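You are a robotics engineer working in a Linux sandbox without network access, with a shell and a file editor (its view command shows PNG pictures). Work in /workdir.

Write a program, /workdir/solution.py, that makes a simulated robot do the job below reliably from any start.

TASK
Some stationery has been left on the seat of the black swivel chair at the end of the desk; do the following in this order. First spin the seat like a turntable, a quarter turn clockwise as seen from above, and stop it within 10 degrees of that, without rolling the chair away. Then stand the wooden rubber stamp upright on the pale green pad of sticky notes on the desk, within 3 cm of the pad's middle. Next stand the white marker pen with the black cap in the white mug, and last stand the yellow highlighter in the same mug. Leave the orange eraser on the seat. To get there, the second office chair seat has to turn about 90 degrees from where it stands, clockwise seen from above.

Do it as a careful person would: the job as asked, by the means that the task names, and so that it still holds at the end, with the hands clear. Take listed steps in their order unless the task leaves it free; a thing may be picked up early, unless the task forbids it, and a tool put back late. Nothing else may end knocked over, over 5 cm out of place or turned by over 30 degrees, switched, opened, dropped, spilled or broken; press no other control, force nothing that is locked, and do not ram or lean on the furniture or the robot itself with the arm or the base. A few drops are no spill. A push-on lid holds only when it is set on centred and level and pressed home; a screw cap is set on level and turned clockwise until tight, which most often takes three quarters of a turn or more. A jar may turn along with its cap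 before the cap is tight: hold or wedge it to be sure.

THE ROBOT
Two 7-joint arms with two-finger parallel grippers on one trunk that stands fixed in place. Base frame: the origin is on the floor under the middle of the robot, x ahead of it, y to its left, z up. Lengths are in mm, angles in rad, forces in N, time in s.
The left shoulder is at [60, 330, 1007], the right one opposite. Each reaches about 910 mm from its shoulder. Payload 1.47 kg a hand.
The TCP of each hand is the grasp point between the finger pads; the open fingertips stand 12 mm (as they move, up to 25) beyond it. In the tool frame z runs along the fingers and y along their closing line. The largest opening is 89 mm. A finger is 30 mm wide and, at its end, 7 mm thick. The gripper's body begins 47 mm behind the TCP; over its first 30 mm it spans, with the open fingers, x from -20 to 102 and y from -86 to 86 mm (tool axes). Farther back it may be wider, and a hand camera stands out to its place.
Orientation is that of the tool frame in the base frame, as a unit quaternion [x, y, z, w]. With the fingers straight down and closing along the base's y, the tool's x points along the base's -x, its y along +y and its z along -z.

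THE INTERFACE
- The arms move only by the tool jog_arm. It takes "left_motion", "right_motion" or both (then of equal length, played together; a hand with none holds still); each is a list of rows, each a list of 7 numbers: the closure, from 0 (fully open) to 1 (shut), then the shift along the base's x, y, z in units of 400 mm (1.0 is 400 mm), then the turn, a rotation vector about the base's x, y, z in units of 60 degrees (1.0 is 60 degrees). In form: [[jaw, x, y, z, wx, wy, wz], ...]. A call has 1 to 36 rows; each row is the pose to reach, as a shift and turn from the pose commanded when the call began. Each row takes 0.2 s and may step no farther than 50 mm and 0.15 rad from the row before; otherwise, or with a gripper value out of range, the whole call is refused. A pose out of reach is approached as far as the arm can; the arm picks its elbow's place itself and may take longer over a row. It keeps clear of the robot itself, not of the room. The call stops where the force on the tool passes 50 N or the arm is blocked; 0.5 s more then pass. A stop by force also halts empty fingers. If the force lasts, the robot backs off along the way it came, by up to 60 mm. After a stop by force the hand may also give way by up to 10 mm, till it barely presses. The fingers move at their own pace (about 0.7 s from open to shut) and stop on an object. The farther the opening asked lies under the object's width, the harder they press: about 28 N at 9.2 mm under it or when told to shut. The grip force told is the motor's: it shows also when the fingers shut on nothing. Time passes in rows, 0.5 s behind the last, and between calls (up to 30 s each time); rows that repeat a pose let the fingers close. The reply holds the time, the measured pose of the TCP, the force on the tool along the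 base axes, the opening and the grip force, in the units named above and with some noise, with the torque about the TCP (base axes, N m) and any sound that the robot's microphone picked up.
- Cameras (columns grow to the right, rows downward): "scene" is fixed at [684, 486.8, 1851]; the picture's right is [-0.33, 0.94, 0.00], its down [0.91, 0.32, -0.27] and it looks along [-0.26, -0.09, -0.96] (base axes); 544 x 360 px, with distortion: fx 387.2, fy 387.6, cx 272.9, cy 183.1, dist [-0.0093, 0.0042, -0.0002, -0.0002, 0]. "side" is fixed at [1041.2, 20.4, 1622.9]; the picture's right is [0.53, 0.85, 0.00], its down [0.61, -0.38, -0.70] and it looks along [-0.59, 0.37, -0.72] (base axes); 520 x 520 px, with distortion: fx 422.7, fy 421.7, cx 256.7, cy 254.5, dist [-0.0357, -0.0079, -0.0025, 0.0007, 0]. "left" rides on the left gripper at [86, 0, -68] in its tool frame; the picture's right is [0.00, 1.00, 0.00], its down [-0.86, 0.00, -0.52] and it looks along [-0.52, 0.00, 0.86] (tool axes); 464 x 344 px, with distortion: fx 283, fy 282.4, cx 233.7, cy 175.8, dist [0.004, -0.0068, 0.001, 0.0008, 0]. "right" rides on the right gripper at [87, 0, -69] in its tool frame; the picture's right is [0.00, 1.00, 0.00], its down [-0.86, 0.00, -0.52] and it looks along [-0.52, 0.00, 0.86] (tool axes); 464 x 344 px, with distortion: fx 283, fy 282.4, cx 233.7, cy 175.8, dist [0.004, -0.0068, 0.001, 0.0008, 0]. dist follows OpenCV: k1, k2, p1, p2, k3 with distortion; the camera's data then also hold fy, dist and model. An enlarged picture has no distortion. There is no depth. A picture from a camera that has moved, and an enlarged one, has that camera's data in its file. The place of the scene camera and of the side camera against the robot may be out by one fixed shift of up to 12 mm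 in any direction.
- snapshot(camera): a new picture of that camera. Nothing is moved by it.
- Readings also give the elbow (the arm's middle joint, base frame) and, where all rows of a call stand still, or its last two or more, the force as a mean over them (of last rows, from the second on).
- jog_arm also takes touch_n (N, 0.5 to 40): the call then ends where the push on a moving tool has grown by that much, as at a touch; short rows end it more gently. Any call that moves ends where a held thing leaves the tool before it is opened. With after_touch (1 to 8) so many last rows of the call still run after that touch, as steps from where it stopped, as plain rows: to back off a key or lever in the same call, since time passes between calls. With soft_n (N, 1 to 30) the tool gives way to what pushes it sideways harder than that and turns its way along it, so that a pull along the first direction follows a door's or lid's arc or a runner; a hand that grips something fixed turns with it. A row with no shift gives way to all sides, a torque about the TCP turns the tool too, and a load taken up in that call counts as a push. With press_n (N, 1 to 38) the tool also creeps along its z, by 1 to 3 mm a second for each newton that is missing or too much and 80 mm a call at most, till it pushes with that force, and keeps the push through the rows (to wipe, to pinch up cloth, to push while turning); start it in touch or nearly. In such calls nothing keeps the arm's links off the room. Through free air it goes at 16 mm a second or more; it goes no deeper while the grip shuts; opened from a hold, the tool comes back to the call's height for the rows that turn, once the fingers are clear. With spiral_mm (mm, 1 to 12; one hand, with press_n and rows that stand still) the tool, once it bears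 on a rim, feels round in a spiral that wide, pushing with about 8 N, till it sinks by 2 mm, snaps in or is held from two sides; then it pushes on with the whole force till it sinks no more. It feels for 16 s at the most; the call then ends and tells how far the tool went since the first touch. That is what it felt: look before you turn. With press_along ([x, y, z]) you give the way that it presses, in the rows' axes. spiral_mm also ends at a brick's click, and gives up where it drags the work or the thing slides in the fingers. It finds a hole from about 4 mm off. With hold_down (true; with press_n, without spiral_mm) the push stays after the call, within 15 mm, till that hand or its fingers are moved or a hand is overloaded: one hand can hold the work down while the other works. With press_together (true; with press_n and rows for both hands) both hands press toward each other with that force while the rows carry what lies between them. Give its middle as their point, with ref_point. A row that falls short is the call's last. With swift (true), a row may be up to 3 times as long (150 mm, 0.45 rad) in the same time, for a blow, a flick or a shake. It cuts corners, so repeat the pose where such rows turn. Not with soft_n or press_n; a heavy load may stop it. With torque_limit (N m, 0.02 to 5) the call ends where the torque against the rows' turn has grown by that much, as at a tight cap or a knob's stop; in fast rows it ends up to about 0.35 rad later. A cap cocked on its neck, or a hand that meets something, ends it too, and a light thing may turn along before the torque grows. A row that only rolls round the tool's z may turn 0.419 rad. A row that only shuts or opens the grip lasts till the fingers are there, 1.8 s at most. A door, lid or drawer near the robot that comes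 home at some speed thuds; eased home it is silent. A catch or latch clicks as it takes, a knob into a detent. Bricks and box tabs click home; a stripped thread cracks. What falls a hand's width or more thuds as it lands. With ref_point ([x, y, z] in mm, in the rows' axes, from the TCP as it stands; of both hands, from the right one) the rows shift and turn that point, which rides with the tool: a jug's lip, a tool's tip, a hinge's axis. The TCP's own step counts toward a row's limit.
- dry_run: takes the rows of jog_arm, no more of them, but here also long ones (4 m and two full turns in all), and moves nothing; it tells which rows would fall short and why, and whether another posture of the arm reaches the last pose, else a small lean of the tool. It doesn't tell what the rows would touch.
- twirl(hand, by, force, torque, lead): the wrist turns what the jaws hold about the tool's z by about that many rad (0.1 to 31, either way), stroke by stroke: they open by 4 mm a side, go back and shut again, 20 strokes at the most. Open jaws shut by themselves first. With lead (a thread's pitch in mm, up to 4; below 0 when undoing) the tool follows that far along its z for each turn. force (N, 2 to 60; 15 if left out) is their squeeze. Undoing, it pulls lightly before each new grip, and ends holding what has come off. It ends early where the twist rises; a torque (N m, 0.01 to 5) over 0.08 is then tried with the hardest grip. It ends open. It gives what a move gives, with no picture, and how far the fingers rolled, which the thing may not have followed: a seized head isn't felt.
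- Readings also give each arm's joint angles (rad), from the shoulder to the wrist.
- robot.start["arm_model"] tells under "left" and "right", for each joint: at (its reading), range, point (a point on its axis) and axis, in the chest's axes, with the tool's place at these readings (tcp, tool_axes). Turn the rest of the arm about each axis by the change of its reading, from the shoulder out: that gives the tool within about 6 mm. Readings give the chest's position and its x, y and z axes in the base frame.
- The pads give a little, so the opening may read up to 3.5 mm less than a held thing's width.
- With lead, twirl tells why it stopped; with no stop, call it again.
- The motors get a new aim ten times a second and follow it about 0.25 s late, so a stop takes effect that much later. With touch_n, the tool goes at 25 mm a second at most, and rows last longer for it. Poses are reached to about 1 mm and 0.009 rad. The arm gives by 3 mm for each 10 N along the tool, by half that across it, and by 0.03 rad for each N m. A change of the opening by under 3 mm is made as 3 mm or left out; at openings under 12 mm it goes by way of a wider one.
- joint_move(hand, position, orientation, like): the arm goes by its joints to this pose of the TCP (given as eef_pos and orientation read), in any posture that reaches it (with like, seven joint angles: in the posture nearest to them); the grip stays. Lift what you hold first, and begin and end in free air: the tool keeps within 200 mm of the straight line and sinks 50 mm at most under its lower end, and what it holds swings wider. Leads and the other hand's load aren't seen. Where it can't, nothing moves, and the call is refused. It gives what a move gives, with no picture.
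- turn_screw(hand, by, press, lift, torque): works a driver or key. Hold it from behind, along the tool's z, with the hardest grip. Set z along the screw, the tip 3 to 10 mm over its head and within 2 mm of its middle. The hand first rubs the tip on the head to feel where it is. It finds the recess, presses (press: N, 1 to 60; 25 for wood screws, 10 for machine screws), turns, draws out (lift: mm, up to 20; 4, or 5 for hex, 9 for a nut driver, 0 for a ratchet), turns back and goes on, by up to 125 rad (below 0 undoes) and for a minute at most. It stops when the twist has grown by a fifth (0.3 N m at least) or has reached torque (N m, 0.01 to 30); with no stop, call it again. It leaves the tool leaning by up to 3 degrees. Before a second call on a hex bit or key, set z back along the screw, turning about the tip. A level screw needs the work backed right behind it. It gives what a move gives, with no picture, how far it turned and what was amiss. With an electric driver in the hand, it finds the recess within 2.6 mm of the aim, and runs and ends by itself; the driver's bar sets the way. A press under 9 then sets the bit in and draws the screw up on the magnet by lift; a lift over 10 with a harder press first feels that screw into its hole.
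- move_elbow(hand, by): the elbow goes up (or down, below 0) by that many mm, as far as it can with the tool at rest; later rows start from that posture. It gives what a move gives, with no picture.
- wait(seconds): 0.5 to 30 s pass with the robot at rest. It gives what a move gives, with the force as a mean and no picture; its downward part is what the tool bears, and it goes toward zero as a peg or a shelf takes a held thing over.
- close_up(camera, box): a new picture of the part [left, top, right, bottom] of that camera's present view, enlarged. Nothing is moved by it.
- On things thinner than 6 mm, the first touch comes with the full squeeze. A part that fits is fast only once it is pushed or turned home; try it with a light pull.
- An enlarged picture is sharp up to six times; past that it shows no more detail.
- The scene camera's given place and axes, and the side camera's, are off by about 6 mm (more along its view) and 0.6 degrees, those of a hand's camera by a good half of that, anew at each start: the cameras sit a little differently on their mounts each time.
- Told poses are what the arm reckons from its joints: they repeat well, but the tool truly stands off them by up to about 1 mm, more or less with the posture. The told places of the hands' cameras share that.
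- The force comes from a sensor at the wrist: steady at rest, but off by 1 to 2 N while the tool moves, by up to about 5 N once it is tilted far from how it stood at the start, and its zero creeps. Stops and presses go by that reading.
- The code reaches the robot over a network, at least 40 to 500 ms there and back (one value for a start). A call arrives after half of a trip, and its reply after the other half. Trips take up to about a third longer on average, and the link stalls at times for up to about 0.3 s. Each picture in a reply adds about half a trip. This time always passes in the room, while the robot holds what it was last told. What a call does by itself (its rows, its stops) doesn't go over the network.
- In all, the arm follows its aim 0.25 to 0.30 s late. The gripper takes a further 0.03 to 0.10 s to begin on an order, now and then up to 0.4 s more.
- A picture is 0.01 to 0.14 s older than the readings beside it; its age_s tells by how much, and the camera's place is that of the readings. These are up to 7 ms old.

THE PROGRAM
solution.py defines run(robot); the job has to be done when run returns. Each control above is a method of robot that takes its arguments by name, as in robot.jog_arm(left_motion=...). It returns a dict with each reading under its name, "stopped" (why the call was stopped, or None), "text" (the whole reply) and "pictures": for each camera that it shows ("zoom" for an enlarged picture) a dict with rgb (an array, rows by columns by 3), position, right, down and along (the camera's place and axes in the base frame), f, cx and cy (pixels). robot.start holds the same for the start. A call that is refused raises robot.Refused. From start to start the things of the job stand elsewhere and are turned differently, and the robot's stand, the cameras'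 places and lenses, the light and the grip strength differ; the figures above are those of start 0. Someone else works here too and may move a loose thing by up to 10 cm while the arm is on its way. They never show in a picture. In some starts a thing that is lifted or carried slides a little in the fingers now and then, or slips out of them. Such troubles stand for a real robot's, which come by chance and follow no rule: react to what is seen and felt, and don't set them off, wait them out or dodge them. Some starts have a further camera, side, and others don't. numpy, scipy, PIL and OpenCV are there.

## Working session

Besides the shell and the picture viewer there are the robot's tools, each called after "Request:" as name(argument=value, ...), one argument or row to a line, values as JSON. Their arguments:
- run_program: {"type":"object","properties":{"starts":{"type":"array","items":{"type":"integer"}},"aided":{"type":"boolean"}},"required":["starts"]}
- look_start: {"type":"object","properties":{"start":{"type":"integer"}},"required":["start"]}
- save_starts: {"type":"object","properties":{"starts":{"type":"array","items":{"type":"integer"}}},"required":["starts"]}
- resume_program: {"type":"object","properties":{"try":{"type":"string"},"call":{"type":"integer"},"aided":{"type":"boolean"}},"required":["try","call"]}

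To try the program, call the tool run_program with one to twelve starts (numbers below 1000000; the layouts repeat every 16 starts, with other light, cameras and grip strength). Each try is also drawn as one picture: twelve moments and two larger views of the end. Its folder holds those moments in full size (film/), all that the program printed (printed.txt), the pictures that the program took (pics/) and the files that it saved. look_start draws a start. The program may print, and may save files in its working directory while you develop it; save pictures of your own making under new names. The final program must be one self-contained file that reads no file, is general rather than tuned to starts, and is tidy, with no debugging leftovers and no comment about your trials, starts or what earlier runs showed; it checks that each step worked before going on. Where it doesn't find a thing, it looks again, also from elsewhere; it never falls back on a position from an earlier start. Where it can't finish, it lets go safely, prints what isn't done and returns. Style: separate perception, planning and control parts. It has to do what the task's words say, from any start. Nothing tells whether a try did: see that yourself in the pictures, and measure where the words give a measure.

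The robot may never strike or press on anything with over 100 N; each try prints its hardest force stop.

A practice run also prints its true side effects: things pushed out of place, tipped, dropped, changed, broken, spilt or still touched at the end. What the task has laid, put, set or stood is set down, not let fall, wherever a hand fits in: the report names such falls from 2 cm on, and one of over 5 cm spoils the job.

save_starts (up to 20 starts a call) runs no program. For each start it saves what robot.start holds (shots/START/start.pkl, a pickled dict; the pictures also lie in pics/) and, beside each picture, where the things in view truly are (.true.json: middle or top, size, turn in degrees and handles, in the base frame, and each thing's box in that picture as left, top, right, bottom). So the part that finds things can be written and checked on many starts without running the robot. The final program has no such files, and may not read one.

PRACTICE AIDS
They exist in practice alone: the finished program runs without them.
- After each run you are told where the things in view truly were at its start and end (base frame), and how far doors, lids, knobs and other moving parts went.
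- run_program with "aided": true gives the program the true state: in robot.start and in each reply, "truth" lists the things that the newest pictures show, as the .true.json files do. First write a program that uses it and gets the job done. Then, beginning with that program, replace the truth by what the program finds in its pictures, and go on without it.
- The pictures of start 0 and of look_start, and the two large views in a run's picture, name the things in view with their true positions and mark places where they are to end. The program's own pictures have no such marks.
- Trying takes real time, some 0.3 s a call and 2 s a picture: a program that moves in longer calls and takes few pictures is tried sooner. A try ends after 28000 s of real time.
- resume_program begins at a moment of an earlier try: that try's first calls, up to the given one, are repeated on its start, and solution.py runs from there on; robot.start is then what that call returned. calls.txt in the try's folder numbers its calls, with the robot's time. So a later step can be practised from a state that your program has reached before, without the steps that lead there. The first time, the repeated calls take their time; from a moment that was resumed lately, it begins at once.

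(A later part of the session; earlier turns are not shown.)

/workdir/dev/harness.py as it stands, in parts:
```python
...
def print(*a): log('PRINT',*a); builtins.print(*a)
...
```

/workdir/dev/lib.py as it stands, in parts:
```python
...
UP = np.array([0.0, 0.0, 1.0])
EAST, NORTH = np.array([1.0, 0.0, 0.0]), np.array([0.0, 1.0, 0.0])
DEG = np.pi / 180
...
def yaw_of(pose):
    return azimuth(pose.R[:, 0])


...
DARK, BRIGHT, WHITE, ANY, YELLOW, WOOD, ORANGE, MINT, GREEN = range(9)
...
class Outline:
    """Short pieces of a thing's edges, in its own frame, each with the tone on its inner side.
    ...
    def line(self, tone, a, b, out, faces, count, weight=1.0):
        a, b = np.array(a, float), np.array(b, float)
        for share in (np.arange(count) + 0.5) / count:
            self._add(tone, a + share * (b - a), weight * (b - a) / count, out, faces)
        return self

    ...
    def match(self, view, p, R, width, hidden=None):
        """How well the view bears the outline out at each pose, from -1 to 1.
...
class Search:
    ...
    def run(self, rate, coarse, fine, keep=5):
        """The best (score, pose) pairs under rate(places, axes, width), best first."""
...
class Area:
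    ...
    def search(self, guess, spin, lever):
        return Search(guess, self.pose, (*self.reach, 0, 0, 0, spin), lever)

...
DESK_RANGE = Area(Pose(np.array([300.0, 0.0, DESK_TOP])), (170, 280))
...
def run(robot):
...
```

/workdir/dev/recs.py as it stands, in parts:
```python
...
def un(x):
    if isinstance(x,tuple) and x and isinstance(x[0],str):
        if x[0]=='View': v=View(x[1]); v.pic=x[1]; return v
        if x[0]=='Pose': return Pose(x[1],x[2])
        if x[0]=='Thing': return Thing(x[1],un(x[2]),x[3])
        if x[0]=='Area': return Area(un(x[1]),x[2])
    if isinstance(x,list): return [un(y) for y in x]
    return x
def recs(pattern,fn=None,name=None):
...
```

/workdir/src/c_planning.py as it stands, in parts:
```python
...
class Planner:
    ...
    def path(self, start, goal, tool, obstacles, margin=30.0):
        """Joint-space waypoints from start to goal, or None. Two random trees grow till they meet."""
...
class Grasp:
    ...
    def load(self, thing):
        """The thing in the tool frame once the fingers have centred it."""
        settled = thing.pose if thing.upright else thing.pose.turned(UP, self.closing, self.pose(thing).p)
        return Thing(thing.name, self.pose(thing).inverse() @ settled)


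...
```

```bash
cd /workdir; ls runs | tail -30; ls dev; cat dev/mk.sh; cat dev/harness.py 2>/dev/null | head -120; cat dev/recs.py; cat dev/sum.py; cat dev/sub.py
```

```text
008_start116
008_start118
008_start119
008_start121
008_start123
008_start126
009_start0
011_start0
011_start13
012_start13
013_start13
014_start13
015_start13
016_start13
017_start0
017_start13
017_start2
017_start4
018_start1
018_start10
018_start11
018_start12
018_start14
018_start15
018_start3
018_start5
018_start6
018_start7
018_start8
018_start9
base.py
data.py
harness.py
held.py
held_data.py
held_old.pkl
lib.py
mk.sh
o1
o2
recs.py
rect.py
spy.py
sub.py
sum.py
t1.py
t10.py
t11.py
t12.py
t13.py
t14.py
t15.py
t16.py
t17.py
t18.py
t19.py
t2.py
t20.py
t3.py
t4.py
t5.py
t6.py
t7.py
t8.py
t9.py
x1.py
x2.py
x3.py
x4.py
cd /workdir; cat src/[a-e]_*.py > dev/lib.py
case "$1" in dev) cat src/[a-e]_*.py dev/harness.py $2 > solution.py;; final) cat src/[a-e]_*.py > solution.py;; esac


# ---- development harness ----
import json, pickle, time, traceback, builtins
np.set_printoptions(precision=1, suppress=True, linewidth=220)
LOG=open('log.txt','w'); H={'T':{}, 'n':0, 'scores':[], 'recs':[], 't':0}
def log(*a): LOG.write('%3d %4.0fs '%(H['n'],H['t'])+' '.join(str(x) for x in a)+'\n'); LOG.flush()
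def print(*a): log('PRINT',*a); builtins.print(*a)
CH='second office chair seat'
class Spy:
    def __init__(s,robot):
        H['K']={k:Kinematics(robot.start,k) for k in ('left','right')}; s._r=robot; s.start=robot.start; s.Refused=robot.Refused; H['T']={t['name']:t for t in robot.start.get('truth',[])}
    def __getattr__(s,name):
        def f(**kw):
            q0=H.get('q',{}).get(kw.get('hand'))
            r2=lambda x: np.round(x,2).tolist() if x is not None else None
            try: r=getattr(s._r,name)(**kw)
            except s.Refused as e:
                log('REFUSED',name,kw.get('hand'),np.array(kw.get('position',0)),e,'from',r2(q0),'like',r2(kw.get('like')))
                H.setdefault('jm',[]).append(dict(n=H['n'],q0=q0,kw=kw,q=None)); raise
            if 'left_joint angles' in r: H['q']={k:r[k+'_joint angles'] for k in ('left','right')}
            H['n']+=1; H['t']=r.get('time',H['t'])
            if r['stopped'] and 'as much as was asked' not in r['stopped']: log('STOP',name,r['stopped'])
            for k in r:
                if 'sound' in k or 'hear' in k: log('SOUND',k,r[k])
            if name=='joint_move' and 'like' in kw:
                H.setdefault('jm',[]).append(dict(n=H['n'],q0=q0,kw=kw,q=H['q'][kw['hand']]))
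                d=joint_distance(np.array(r[kw['hand']+'_joint angles']),np.array(kw['like']))
                if d>120 and np.abs(np.subtract(*H['K'][kw['hand']].forward([H['q'][kw['hand']],kw['like']])[2])).max()>30: log('OFFPATH',kw['hand'],round(d),'from',r2(q0),'like',r2(kw['like']),'got',r2(H['q'][kw['hand']]))
            if r['pictures']:
                for t in r.get('truth',[]): H['T'][t['name']]=t
                for p in r['pictures'].values(): p['n']=H['n']
            return r
        return f
_init=View.__init__
def __init(self,p): _init(self,p); self.pic=p
View.__init__=__init
_surest=surest
def surest(fits,least):
    H['scores'].append(max(fits,key=lambda p:p[0])); return _surest(fits,least)
def true_place(name):
    T=H['T']
    if name==STAMP: return at_height(T['sticky notes']['centre'],PAD_TOP)
    return at_height(np.array(T['mug']['centre'])-19*heading(T['mug']['yaw']*DEG),MUG_FLOOR)
def true_chair(): C=H['T'][CH]; return chair_pose(*C['pivot'][:2],(C['now']-90)*DEG)
def err(fn,a,r):
    T=H['T']
    try:
        if r is None:
            return 'None'+(' truth %s'%T[a[1]]['centre'] if fn in('find_resting','find_in_mug') and a[1] in T else '')
        if fn=='find_chair': c=true_chair(); return '%s %.1fdeg'%((r.p-c.p)[:2],wrap(yaw_of(r)-yaw_of(c))/DEG)
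        if fn=='find_desk': return '%s %.1fdeg'%((r.p-true_chair().p-[-266,-383,0])[:2],yaw_of(r)/DEG)
        if fn=='find_bin': return (r-true_chair().p-[275,-654,0])[:2]
        if fn=='find_place': return (r-true_place(a[1]))[:2]
        if fn=='find_bare_patches': return len(r)
        if fn=='find_held':
            w=Thing(r.name,a[2]@r.pose); g=Thing(r.name,a[2]@a[1].pose); t=T[r.name]; el=lambda th:(np.arccos(th.axis[2]) if r.name==STAMP else np.arcsin(abs(th.axis[2])))/DEG
            return 'est %s guess %s tilt est %.0f guess %.0f true %s'%(w.middle-t['centre'],g.middle-t['centre'],el(w),el(g),t['tilt'])
        return '%s tilt %.0f true %s'%(r.middle-T[r.name]['centre'],np.arcsin(min(1,abs(r.axis[2])))/DEG,T[r.name]['tilt'])
    except KeyError: return 'found'
def plain(x):
    if isinstance(x,View): return ('View',{k:v for k,v in x.pic.items()})
    if isinstance(x,Pose): return ('Pose',x.p,x.R)
    if isinstance(x,Thing): return ('Thing',x.name,plain(x.pose),x.support)
    if isinstance(x,Area): return ('Area',plain(x.pose),x.reach)
    if isinstance(x,list): return [plain(y) for y in x]
    return x
def wrap_finder(fn):
    inner=globals()[fn]
    def f(*a):
        H['scores']=[]; r=inner(*a); sc=H['scores'][-1][0] if H['scores'] else 0
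        nm=a[1] if len(a)>1 and isinstance(a[1],str) else ''
        log('  ',fn[5:],nm,'%.2f'%sc,err(fn,a,r))
        H['recs'].append(dict(fn=fn,n=H['n'],args=plain(list(a)),score=sc,result=plain(r) if fn!='find_bare_patches' else None,T=dict(H['T'])))
        return r
    globals()[fn]=f
for fn in [k for k in list(globals()) if k.startswith('find_')]: wrap_finder(fn)
def wrap_method(cls,m,after=None):
    inner=getattr(cls,m)
    def f(self,*a,**k):
        if not after: log(m,*[x.side if isinstance(x,Arm) else x for x in a if isinstance(x,(str,Arm,int,float))])
        r=inner(self,*a,**k)
        if after: after(self,r,*a)
        return r
    setattr(cls,m,f)
for m in ('swivel','deliver','take','stand','release','lay_down','clear_hands'): wrap_method(Job,m)
wrap_method(Job,'line_up',lambda s,w,arm,*a: log('  way',w.choice,'cost %.1f'%w.cost))
wrap_method(Arm,'feel',lambda s,r,goal,force: log('  feel',r,s.pose.p-goal.p,s.force))
wrap_method(Arm,'set_jaws',lambda s,r,o: o==0 and log('  grip',s.opening,s.force))
wrap_method(Planner,'path',lambda s,r,*a: r is None and log('NOPATH'))
wrap_method(Pilot,'_reach',lambda s,w,arm,ways: log('  at',arm.side,w.hover.p.round(),'cost %.1f'%w.cost))
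_run=run
def run(robot):
    t0=time.process_time()
    try: _run(Spy(robot))
    except Exception: print(traceback.format_exc()[-900:])
    log('cpu',round(time.process_time()-t0))
    pickle.dump(H['recs'],open('recs.pkl','wb')); pickle.dump(H.get('jm',[]),open('jm.pkl','wb'))
import sys,pickle,glob,cv2,numpy as np
sys.path.insert(0,'/workdir/dev')
from lib import *
from data import draw, mont
np.set_printoptions(precision=1,suppress=True,linewidth=220)
def un(x):
    if isinstance(x,tuple) and x and isinstance(x[0],str):
        if x[0]=='View': v=View(x[1]); v.pic=x[1]; return v
        if x[0]=='Pose': return Pose(x[1],x[2])
        if x[0]=='Thing': return Thing(x[1],un(x[2]),x[3])
        if x[0]=='Area': return Area(un(x[1]),x[2])
    if isinstance(x,list): return [un(y) for y in x]
    return x
def recs(pattern,fn=None,name=None):
    for d in sorted(glob.glob('/workdir/runs/'+pattern)):
        try: R=pickle.load(open(d+'/recs.pkl','rb'))
        except FileNotFoundError: continue
        for r in R:
            if fn and r['fn']!=fn: continue
            a=r['args']
            nm=a[1] if len(a)>1 and isinstance(a[1],str) else (a[1][1] if r['fn']=='find_held' else '')
            if name and nm not in name: continue
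            r['id']=d.split('/')[-1].replace('_start',':')+':%d'%r['n']; r['name']=nm
            yield r
def outline_for(r):
    fn=r['fn']
    if fn=='find_chair': return chair_outline()
    if fn=='find_desk': return desk_outline()
    if fn=='find_place': return pad_outline() if r['name']==STAMP else mug_outline()
    if fn=='find_resting': return thing_outline(r['name'],un(r['args'][2]).pose.p[2]==SEAT_TOP)
    if fn in('find_held','find_in_mug'): return thing_outline(r['name'],False)
def show(r,scale=1,res='result',gamma=.7):
    a=un(r['args']); views=a[0] if isinstance(a[0],list) else [a[0]]; res=un(r['result']) if isinstance(res,str) else res
    ims=[]
    for v in views:
        pose=None
        if res is not None:
            pose=res.pose if isinstance(res,Thing) else res if isinstance(res,Pose) else Pose(at_height(res,PAD_TOP if r['name']==STAMP else DESK_TOP))
            if r['fn']=='find_held': pose=a[2]@pose
        s=scale*464/v.size[0]
        ims.append(draw(v,v.pic,outline_for(r) if pose is not None else None,pose,scale=s,gamma=gamma))
    return ims
if __name__=='__main__':
    # recs.py pattern fn n1,n2,.. [scale] [cols]
    ims=[];L=[]
    ns=None if sys.argv[3]=='all' else [int(x) for x in sys.argv[3].split(',')]
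    seen=set()
    for r in recs(sys.argv[1],'find_'+sys.argv[2].split('/')[0]):
        if '/' in sys.argv[2] and not r['name'].startswith(sys.argv[2].split('/')[1]): continue
        if ns is None or r['n'] in ns:
            for im in show(r,float(sys.argv[4]) if len(sys.argv)>4 else 1): ims.append(im); L.append('%s %s %.2f'%(r['id'],r['name'][:6],r['score']))
    mont(ims,'/tmp/a.png',int(sys.argv[5]) if len(sys.argv)>5 else 3,1.0,L)
# summary of runs: sum.py pattern [v]
import sys,glob,re
for d in sorted(glob.glob('/workdir/runs/'+sys.argv[1]),key=lambda d:(d.split('/')[-1][:3],int(d.split('start')[-1]))):
    try: L=open(d+'/log.txt').read().splitlines()
    except FileNotFoundError: continue
    print('==',d.split('/')[-1],L[-1].strip(),'refused',sum('REFUSED' in l for l in L))
    for l in L:
        w=l.split()
        if len(w)<3: continue
        if w[2] in('STOP','NOPATH','SOUND') or w[2]=='PRINT' and w[3]!='Done:' or w[2]=='OFFPATH' or w[2] in ('lay_down',) or ' None' in l and w[2]!='resting': print('   ',l[:200])
def sub(f,*pairs):
    f='/workdir/src/'+{'a':'a_common','b':'b_perception','c':'c_planning','d':'d_control','e':'e_job'}[f]+'.py'
    s=open(f).read()
    for a,b in pairs:
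        assert s.count(a)==1,(f,a,s.count(a)); s=s.replace(a,b)
    open(f,'w').write(s)
```

```bash
cd /workdir; cat runs/018_start3/log.txt | cut -c1-200 | head -60; ls runs/018_start3
```

```text
  0    0s    chair  0.42 [ 1.5 -8.5] -0.2deg
  0    0s    desk  0.52 [236.   -9.8] -0.0deg
  2    7s   at left [ 330.  560. 1247.] cost 0.1
  4   12s   at right [ 520. -226. 1211.] cost 5.1
  5   12s    desk  0.61 [215.1  11.3] -1.0deg
  5   12s    bin  0.78 [4.1 5.6]
  5   12s    place rubber stamp 0.37 None
  5   12s    place marker pen 0.34 None
  7   17s   at right [ 550. -437. 1151.] cost 5.9
  8   17s    desk  0.64 [83.6  1.1] 0.9deg
  8   17s    place rubber stamp 0.58 None
  8   17s    place marker pen 0.66 [0.6 3.2]
 10   21s   at right [ 517.  -61. 1195.] cost 5.8
 11   21s    desk  0.54 [230.8  -9.3] 0.1deg
 11   21s    place rubber stamp 0.29 None
 13   26s   at right [ 394. -114. 1133.] cost 5.7
 14   26s    desk  0.51 [185.8  -6.3] -1.1deg
 14   26s    place rubber stamp 0.29 None
 16   32s   at right [ 696. -179. 1143.] cost 6.5
 17   32s    desk  0.53 [179.3  -4. ] 0.4deg
 17   32s    place rubber stamp 0.32 None
 18   35s   at right [ 699. -193. 1143.] cost 6.5
 19   35s    desk  0.58 [138.9   3.4] -0.0deg
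 19   35s    place rubber stamp 0.40 None
 19   35s PRINT Stopped, as the desk with the pad and the mug was not found. Not done: seat, rubber stamp, marker pen, highlighter.
 19   35s clear_hands
 21   40s   at right [ 330. -560. 1247.] cost 0.0
 21   40s cpu 7
calls.txt
film
film.png
jm.pkl
log.txt
pics
printed.txt
recs.pkl
solution.py
```

```bash
cd /workdir; python3 dev/recs.py 018_start3 desk all 1 3; grep -h " desk " runs/01[78]*/log.txt | head -50
```

```text
  0    0s    desk  0.69 [-2.2  5.4] 0.1deg
  3    7s    desk  0.69 [-12.3   7.6] 1.9deg
  0    0s    desk  0.60 [-9.3 -5. ] -0.1deg
  5    9s    desk  0.62 [-4.5 -2.6] -0.1deg
  0    0s    desk  0.64 [-5.  -3.3] -0.1deg
  5   10s    desk  0.70 [-4.3 -5.9] 0.5deg
  0    0s    desk  0.77 [0.1 0.4] -0.4deg
  3    7s    desk  0.83 [-3.3 -2.6] 0.3deg
  0    0s    desk  0.74 [0.9 2.4] 0.2deg
  3    7s    desk  0.84 [-1.8 -1.3] 0.6deg
  0    0s    desk  0.56 [1.7 3.5] -1.0deg
  4    9s    desk  0.71 [-6.5  1.8] -0.6deg
  0    0s    desk  0.57 [-0.1  1.4] -0.6deg
  4    9s    desk  0.70 [-2.6 -0.5] -0.8deg
  0    0s    desk  0.55 [-1.6 -0.9] -0.5deg
  3    6s    desk  0.84 [-8.7 -1.4] -0.5deg
  0    0s    desk  0.51 [-9.5 -0.5] -0.2deg
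  4    9s    desk  0.63 [-3.7  2.9] -0.1deg
  0    0s    desk  0.63 [ 1.4 -0.5] -0.5deg
  4    8s    desk  0.74 [-4.4 -2.6] -0.2deg
  0    0s    desk  0.52 [236.   -9.8] -0.0deg
  5   12s    desk  0.61 [215.1  11.3] -1.0deg
  8   17s    desk  0.64 [83.6  1.1] 0.9deg
 11   21s    desk  0.54 [230.8  -9.3] 0.1deg
 14   26s    desk  0.51 [185.8  -6.3] -1.1deg
 17   32s    desk  0.53 [179.3  -4. ] 0.4deg
 19   35s    desk  0.58 [138.9   3.4] -0.0deg
 19   35s PRINT Stopped, as the desk with the pad and the mug was not found. Not done: seat, rubber stamp, marker pen, highlighter.
  0    0s    desk  0.70 [0.3 3.8] -0.1deg
  3    6s    desk  0.83 [-6.2  4.8] -0.0deg
  0    0s    desk  0.66 [-2.9  0.8] -0.1deg
  3    7s    desk  0.84 [-10.5   1.9] -0.0deg
  0    0s    desk  0.66 [-0.2  2.8] 0.1deg
  3    7s    desk  0.60 [-9.9 18.5] 2.3deg
  0    0s    desk  0.75 [-0.1 -3.2] -0.1deg
  4    8s    desk  0.87 [-2.5 -6. ] 0.3deg
  0    0s    desk  0.71 [-0.3 -0.9] -0.2deg
  3    7s    desk  0.83 [-5.5  0.5] -0.1deg
```

View /tmp/a.png

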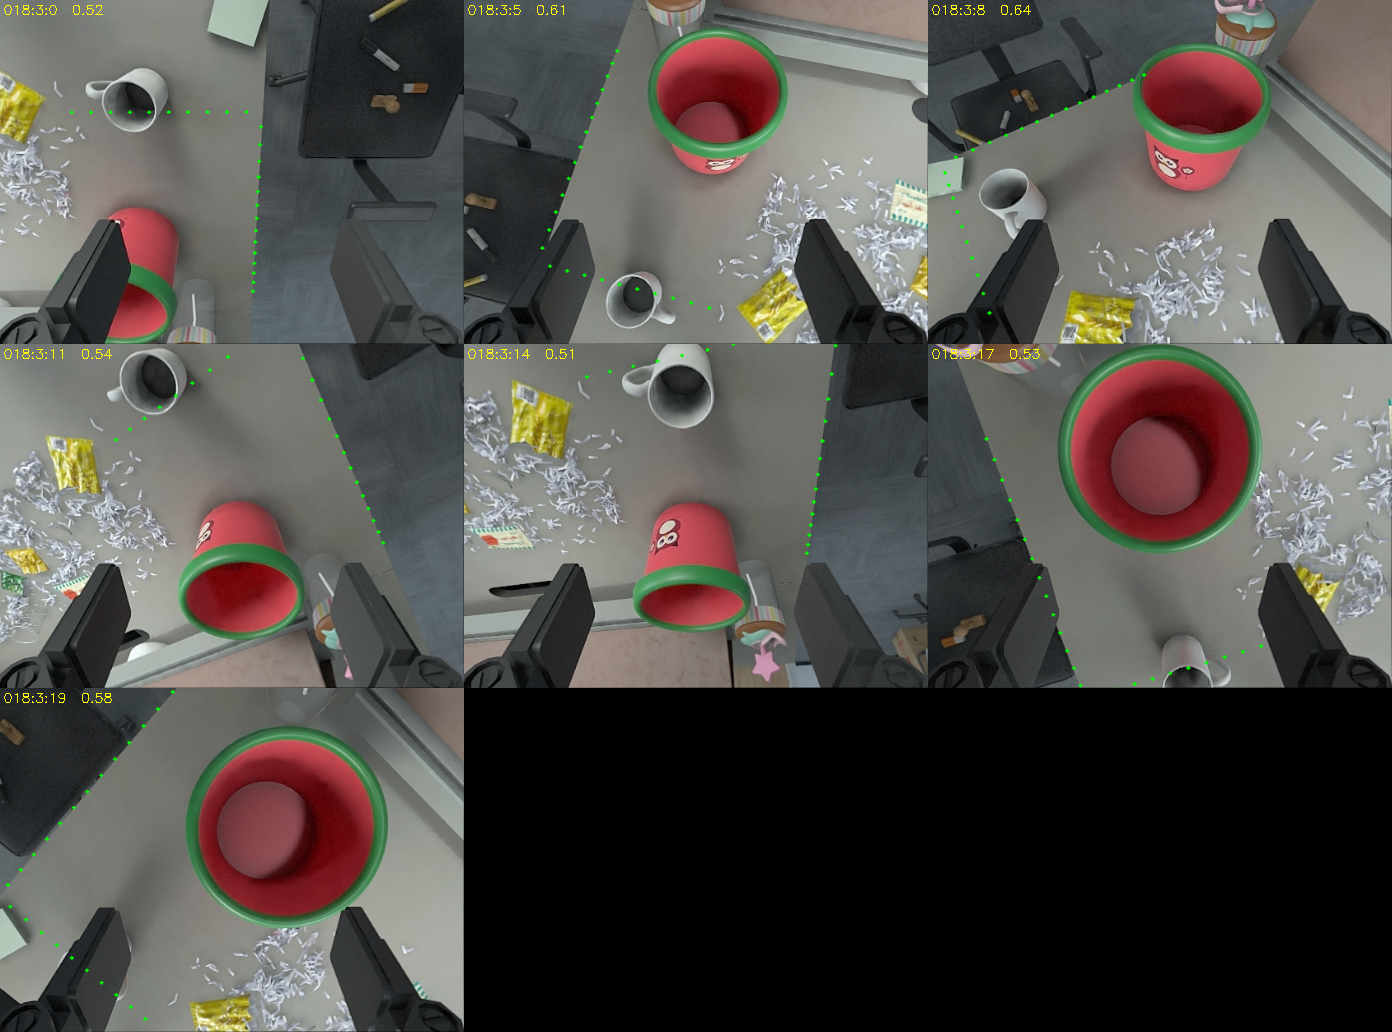

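```bash
cd /workdir; cat > dev/t21.py <<'E'
import sys; sys.path.insert(0,'dev')
from recs import *
edges=[Outline().line(BRIGHT, [10, 0, 0], [520, 0, 0], NORTH, (UP, 0 * UP), 14),Outline().line(BRIGHT, [0, -10, 0], [0, -360, 0], -EAST, (UP, 0 * UP), 10)]
for r in recs('01[78]*','find_desk'):
    v=un(r['args'])[0][0]
    def rate(p,R,w):
        s=np.array([e.match(v,p,R,w) for e in edges]); return (s.mean(0)+s.min(0))/2
    sc,pose=DESK_RANGE.search(DESK_RANGE.pose,0.2,300).run(rate,14,6)[0]
    piv=np.array(r['T']['second office chair seat']['pivot'])[:2]
    print(r['id'],'%.2f'%sc,[round(float(e.match(v,pose.p[None],pose.R[None],6)[0]),2) for e in edges],pose.p[:2]-piv-[-266,-383],'%.1f'%(yaw_of(pose)/DEG))
E
python3 dev/t21.py
```

```text
017:0:0 0.69 [0.68, 0.71] [-2.2  5.1] 0.1
017:0:3 0.66 [0.61, 0.81] [-13.2   7.4] 2.2
017:13:0 0.58 [0.55, 0.68] [-9.3 -4.7] -0.1
017:13:5 0.55 [0.7, 0.5] [-5.2 -3.9] -0.0
017:2:0 0.62 [0.59, 0.72] [-5.1 -3.4] -0.1
017:2:5 0.67 [0.71, 0.66] [-1.8 -1.1] -0.2
017:4:0 0.71 [0.84, 0.67] [-0.6  0. ] -0.3
017:4:3 0.82 [0.81, 0.86] [-3.5 -2.8] 0.3
018:1:0 0.71 [0.75, 0.7] [3.3 6. ] -0.3
018:1:3 0.82 [0.87, 0.8] [-1.1 -0.3] 0.5
018:10:0 0.56 [0.56, 0.55] [3.1 5.1] -1.3
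018:10:4 0.64 [0.69, 0.63] [ 4.9 24.1] -3.3
018:11:0 0.55 [0.54, 0.56] [ 7.9 94.9] -1.8
018:11:4 0.66 [0.74, 0.63] [-0.5  0.8] -1.2
018:12:0 0.26 [0.65, 0.13] [88.8  6.5] -2.0
018:12:3 0.81 [0.87, 0.79] [-7.3 -0.2] -0.8
018:14:0 0.51 [0.51, 0.51] [-9.3  0.3] -0.3
018:14:4 0.59 [0.68, 0.56] [-1.1  6.4] -0.7
018:15:0 0.60 [0.55, 0.74] [ 1.  -1.1] -0.4
018:15:4 0.73 [0.7, 0.81] [-4.7 -2.7] -0.2
018:3:0 0.38 [0.69, 0.28] [236. -12.] 0.4
018:3:5 0.32 [0.35, 0.31] [236.  28.] -3.2
018:3:8 0.47 [0.57, 0.43] [192.7  -2.4] 4.7
018:3:11 0.37 [0.73, 0.25] [231.  -10.5] 0.3
018:3:14 0.33 [0.62, 0.23] [236.  -16.1] 1.1
018:3:17 0.32 [0.76, 0.18] [173.7  -6.2] 0.8
018:3:19 0.42 [0.81, 0.29] [139.4   3.4] -0.1
018:5:0 0.59 [0.74, 0.55] [0.9 7.3] -0.2
018:5:3 0.80 [0.86, 0.78] [-5.1  5.9] -0.3
018:6:0 0.55 [0.73, 0.49] [-1.5  5.3] -0.5
018:6:3 0.81 [0.87, 0.78] [-9.8  1.8] -0.2
018:7:0 0.65 [0.65, 0.67] [-0.7  2.1] 0.2
018:7:3 0.58 [0.55, 0.66] [-10.8  18. ] 2.4
018:8:0 0.73 [0.69, 0.83] [-0.3 -3.6] -0.1
018:8:4 0.86 [0.86, 0.88] [-2.7 -6.1] 0.3
018:9:0 0.68 [0.74, 0.66] [-0.2  0.3] -0.2
018:9:3 0.82 [0.84, 0.82] [-4.5  1.6] -0.3
```

```bash
cd /workdir; sed -n 1,40p runs/018_start5/log.txt | cut -c1-200; sed -n 10,16p runs/018_start5/calls.txt | cut -c1-400; grep -n "high" runs/018_start5/log.txt | cut -c1-150 | tail -50
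```

```text
  0    0s    chair  0.41 [3.4 4.4] -0.4deg
  0    0s    desk  0.70 [0.3 3.8] -0.1deg
  1    5s   at left [ 330.  560. 1247.] cost 0.0
  2    6s   at right [ 360. -162. 1237.] cost 5.7
  3    6s    desk  0.83 [-6.2  4.8] -0.0deg
  3    6s    bin  0.33 [6.9 3.8]
  3    6s    place rubber stamp 0.83 [-0.8  3.2]
  3    6s    place marker pen 0.74 [0.3 2.5]
  5   11s   at right [ 330. -560. 1247.] cost 0.1
  7   14s   at left [ 340.  409. 1205.] cost 5.3
  8   14s    chair  0.44 [3.8 2.6] -0.3deg
  8   14s    chair  0.64 [ 9.1 -2.4] -0.2deg
  8   14s swivel -1.5707963267948966
 10   25s   at left [223. 532. 764.] cost 0.8
 12   31s   feel False [0.6 0.  0.5] [0.  0.  0.4]
 13   32s STOP jog_arm stopped in row 1 (left hand): the force on the tool passed its limit at 50 N (the readings are from after the stop); the commanded pose is now the measured one
 15   35s PRINT Trying again: the left arm was stopped: stopped in row 1 (left hand): the force on the tool passed its limit at 50 N (the readings are from after the stop); the commanded pose is now t
 17   40s   at left [395. 461. 944.] cost 0.8
 18   40s    chair  0.59 [ 7.1 -4.6] -0.0deg
 18   40s swivel -1.5717808332924303
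 20   46s   at left [224. 530. 764.] cost 0.8
 22   52s   feel False [ 0.5  0.5 -0.6] [0.  0.1 0.5]
 23   54s   grip 59.5 [-10.6   2.7   7.4]
 38   85s   at left [405. 378. 944.] cost 0.8
 39   85s    chair  0.54 [8.3 0.8] -0.5deg
 39   85s deliver rubber stamp
 40   87s   at left [407. 378. 944.] cost 0.8
 41   87s    chair  0.55 [8.6 0.5] -0.4deg
 41   87s    resting rubber stamp 0.68 [ 1.8 -1.4  0. ] tilt 90 true 0
 41   87s    resting marker pen 0.86 [ 4.6 -1.7  0. ] tilt 0 true 0
 41   87s    resting highlighter 0.76 [ 4.1 -1.3  0.5] tilt 0 true 0
 41   87s    resting eraser 0.67 found
 41   87s take left rubber stamp 20
 44   97s   at left [508. 292. 651.] cost 0.0
 45   97s    resting rubber stamp 0.63 [ 1.  -2.8  0. ] tilt 90 true 0
 45   97s    resting marker pen 0.54 None truth [632.0, 565.0, 475.0]
 45   97s    resting highlighter 0.87 [ 4.4 -2.5  0.5] tilt 0 true 0
 45   97s    resting eraser 0.13 None truth [561.0, 449.0, 472.0]
 45   97s   way Grasp(by_foot=False, slant=20, closing=2.0943951023931953, roll=0.0) cost 0.0
 48  101s    resting rubber stamp 0.60 [ 2.  -2.7  0. ] tilt 90 true 0
10 24.8 s joint_move
11 26.4 s jog_arm
12 30.6 s jog_arm
13 31.8 s jog_arm
14 33.2 s jog_arm
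15 35.4 s jog_arm
16 37.3 s joint_move
31: 41   87s    resting highlighter 0.76 [ 4.1 -1.3  0.5] tilt 0 true 0
37: 45   97s    resting highlighter 0.87 [ 4.4 -2.5  0.5] tilt 0 true 0
62: 82  154s    resting highlighter 0.76 [6.  0.4 0.5] tilt 0 true 0
67: 87  164s    resting highlighter 0.12 None truth [426.0, 328.0, 474.0]
86:117  221s deliver highlighter
89:120  227s    resting highlighter 0.75 [3.9 0.2 0.5] tilt 0 true 0
91:120  227s take left highlighter 60
93:125  239s    resting highlighter 0.70 [-6.8 -0.6  0.5] tilt 0 true 0
96:128  243s    resting highlighter 0.35 None truth [426.0, 328.0, 474.0]
97:129  245s PRINT Trying again: the highlighter has been moved
100:134  252s    resting highlighter 0.75 [ 4.1 -0.1  0.5] tilt 0 true 0
102:134  252s take left highlighter 60
104:139  264s    resting highlighter 0.71 [-6.7 -0.3  0.5] tilt 0 true 0
107:142  269s    resting highlighter 0.37 None truth [426.0, 328.0, 474.0]
108:143  271s PRINT Trying again: the highlighter has been moved
111:148  278s    resting highlighter 0.75 [ 2.5 -3.3  0.5] tilt 0 true 0
113:148  278s take left highlighter 60
115:153  291s    resting highlighter 0.67 [-6.6 -0.3  0.5] tilt 0 true 0
118:156  295s    resting highlighter 0.35 None truth [426.0, 328.0, 474.0]
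119:157  297s PRINT Trying again: the highlighter has been moved
122:162  305s    resting highlighter 0.71 [ 2.2 -4.   0.5] tilt 0 true 0
124:162  305s take left highlighter 60
126:167  316s    resting highlighter 0.68 [-6.5 -0.   0.5] tilt 0 true 0
129:170  320s    resting highlighter 0.37 None truth [426.0, 328.0, 474.0]
130:171  323s PRINT Trying again: the highlighter has been moved
133:176  330s    resting highlighter 0.74 [ 1.3 -3.3  0.5] tilt 0 true 0
135:176  330s take left highlighter 60
137:181  342s    resting highlighter 0.70 [-6.4 -0.6  0.5] tilt 0 true 0
140:184  346s    resting highlighter 0.36 None truth [426.0, 328.0, 474.0]
141:185  349s PRINT Trying again: the highlighter has been moved
144:190  356s    resting highlighter 0.73 [ 0.8 -4.   0.5] tilt 0 true 0
146:190  356s take left highlighter 60
148:195  368s    resting highlighter 0.66 [-7.3 -0.4  0.5] tilt 0 true 0
151:198  372s    resting highlighter 0.38 None truth [426.0, 328.0, 474.0]
152:199  374s PRINT Trying again: the highlighter has been moved
155:204  382s    resting highlighter 0.75 [ 3.6 -3.4  0.5] tilt 0 true 0
157:204  382s take left highlighter 60
159:209  394s    resting highlighter 0.67 [-6.5 -0.4  0.5] tilt 0 true 0
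162:212  398s    resting highlighter 0.38 None truth [426.0, 328.0, 474.0]
163:213  400s PRINT Trying again: the highlighter has been moved
166:218  408s    resting highlighter 0.74 [ 0.8 -1.2  0.5] tilt 0 true 0
168:218  408s take left highlighter 60
170:223  420s    resting highlighter 0.73 [-6.5  0.1  0.5] tilt 0 true 0
173:226  424s    resting highlighter 0.40 None truth [426.0, 328.0, 474.0]
174:227  426s PRINT Trying again: the highlighter has been moved
175:227  426s PRINT Stopped, as moving the highlighter failed 8 times. Not done: highlighter.
```

```bash
cd /workdir; python3 dev/recs.py 018_start5 resting/high 120,125,128 1.4 2; cp /tmp/a.png /tmp/b.png; grep -n -i "eraser" runs/018_start9/log.txt | cut -c1-150; cat runs/018_start9/printed.txt | tail -20
```

```text
25: 31   60s    resting eraser 0.64 found
31: 35   69s    resting eraser 0.13 None truth [560.0, 450.0, 472.0]
54: 65  115s    resting eraser 0.62 [-4.2 -4.9  3. ] tilt 0 true 0
59: 71  128s    resting eraser 0.15 None truth [560.0, 450.0, 472.0]
81:104  187s    resting eraser 0.64 [-3.9 -4.   3. ] tilt 0 true 0
85:110  199s    resting eraser 0.49 [2.9 6.9 3. ] tilt 0 true 0
Done: the seat is turned, the stamp stands on the pad and both pens stand in the mug.
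```

View /tmp/b.png

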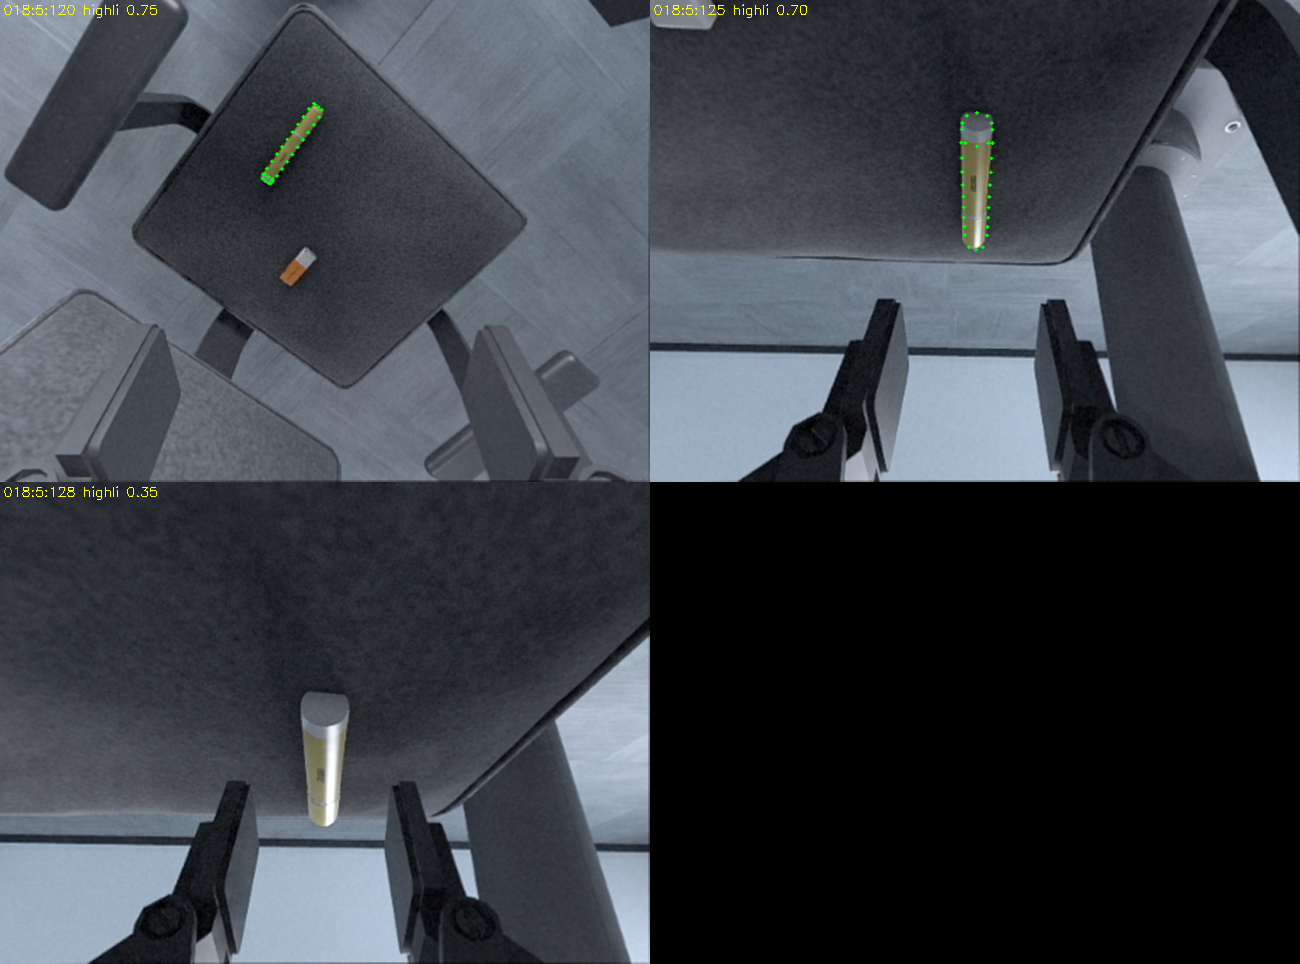

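```bash
cd /workdir; sed -n '76,125p' runs/018_start9/log.txt | cut -c1-170; python3 dev/recs.py 018_start9 resting/high 104,110,113 1.0 3; cp /tmp/a.png /tmp/b.png;  python3 dev/recs.py 018_start9 chair all 1.0 3; python3 - <<'E'
import sys; sys.path.insert(0,'/workdir/dev')
from recs import *
last=None
for r in recs('018_start9'):
    e=r['T'].get('eraser')
    if e and (e['centre'],e['yaw'])!=last: last=(e['centre'],e['yaw']); print(r['id'],e['centre'],e['yaw'],e['tilt'],r['T']['second office chair seat']['now'], r['T'].get('highlighter',{}).get('centre'))
E
```

```text
101  181s    in_mug marker pen 0.75 [ 5.8 -4.4 -1.6] tilt 76 true 76
101  181s deliver highlighter
103  187s   at left [401. 375. 944.] cost 0.8
104  187s    chair  0.58 [-2.7 -3.6] -0.4deg
104  187s    resting highlighter 0.76 [-4.5 -6.   0.5] tilt 0 true 0
104  187s    resting eraser 0.64 [-3.9 -4.   3. ] tilt 0 true 0
104  187s take left highlighter 90
109  199s   at left [588. 542. 613.] cost 3.3
110  199s    resting highlighter 0.85 [3.6 4.1 0.5] tilt 0 true 0
110  199s    resting eraser 0.49 [2.9 6.9 3. ] tilt 0 true 0
110  199s   way Grasp(by_foot=True, slant=90, closing=0.3141592653589793, roll=-0.20943951023931956) cost 5.6
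113  203s    resting highlighter 0.70 [4.5 2.8 0.5] tilt 0 true 0
114  206s   feel False [-0.5  0.4  0.8] [-0.1 -0.2 -0.2]
115  208s   grip 16.1 [0.7 0.5 1.7]
116  210s stand left
122  222s   at left [ 440. -185. 1018.] cost 5.7
125  230s   at right [ 338. -257. 1103.] cost 3.5
126  230s    place highlighter 0.72 [ 0. -1.]
127  230s    held  0.65 est [-1.5 -2.8  5.2] guess [ 0.7 -1.2 10.2] tilt est 79 guess 80 true 79
129  233s    place highlighter 0.65 [-0.3 -1.9]
130  233s    held  0.65 est [-0.7 -2.6  4.1] guess [-1.  -2.8  5.7] tilt est 80 guess 80 true 80
132  242s   feel True [ 0.1 -1.6 24.9] [-0.1  0.1  0.9]
132  242s release left
138  251s   at right [ 330. -560. 1247.] cost 0.0
140  255s   at left [ 367.  -92. 1059.] cost 0.0
141  255s    place highlighter 0.76 [ 3.2 -5.5]
141  255s    in_mug highlighter 0.75 [  4.3 -17.6   4.5] tilt 77 true 71
143  261s   at left [ 330.  560. 1247.] cost 0.1
145  266s   at right [ 445. -103. 1062.] cost 0.2
146  266s    place rubber stamp 1.00 [-2.5  1.5]
146  266s    resting rubber stamp 0.67 [-1.6  1.3  0. ] tilt 90 true 0
148  271s   at right [ 397. -191. 1085.] cost 1.2
149  271s    place marker pen 0.77 [ 0.3 -2.4]
149  271s    in_mug marker pen 0.66 [ 5.3 -0.8 -1.8] tilt 75 true 75
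151  276s   at right [ 330. -560. 1247.] cost 0.1
153  282s   at left [401. 375. 944.] cost 0.8
154  282s    chair  0.57 [-2.4 -5.9] -0.1deg
154  282s PRINT Done: the seat is turned, the stamp stands on the pad and both pens stand in the mug.
154  282s clear_hands
156  285s   at left [ 330.  560. 1247.] cost 0.1
156  285s cpu 37
018:9:35 [560.0, 450.0, 472.0] 180.0 0 -0.3 [553.0, 519.0, 474.0]
```

View /tmp/b.png

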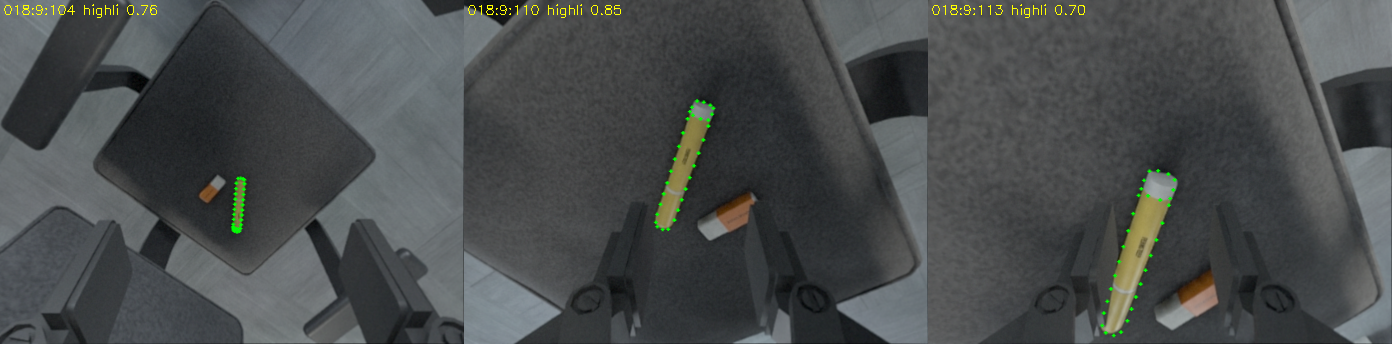

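```bash
cd /workdir; python3 - <<'E'
import json,glob
for s in (9,5,0,1):
  for f in sorted(glob.glob('shots/%d/**/*.true.json'%s,recursive=True)):
    d=json.load(open(f))
    for t in (d if isinstance(d,list) else d.get('things',[])):
        if t['name'] in('eraser',): print(s,f.split('/')[-1],{k:t[k] for k in t if k!='box'})
E
ls runs/018_start9 runs/018_start9/film; ls runs/018_start9/pics | tail -5
```

```text
runs/018_start9:
calls.txt
film
film.png
jm.pkl
log.txt
pics
printed.txt
recs.pkl
solution.py

runs/018_start9/film:
00_0s.png
01_19s.png
02_37s.png
03_55s.png
04_71s.png
05_92s.png
06_119s.png
07_143s.png
08_176s.png
09_208s.png
10_243s.png
11_285s.png
178_zoom.png
181_zoom.json
181_zoom.png
187_left.json
187_left.png
```

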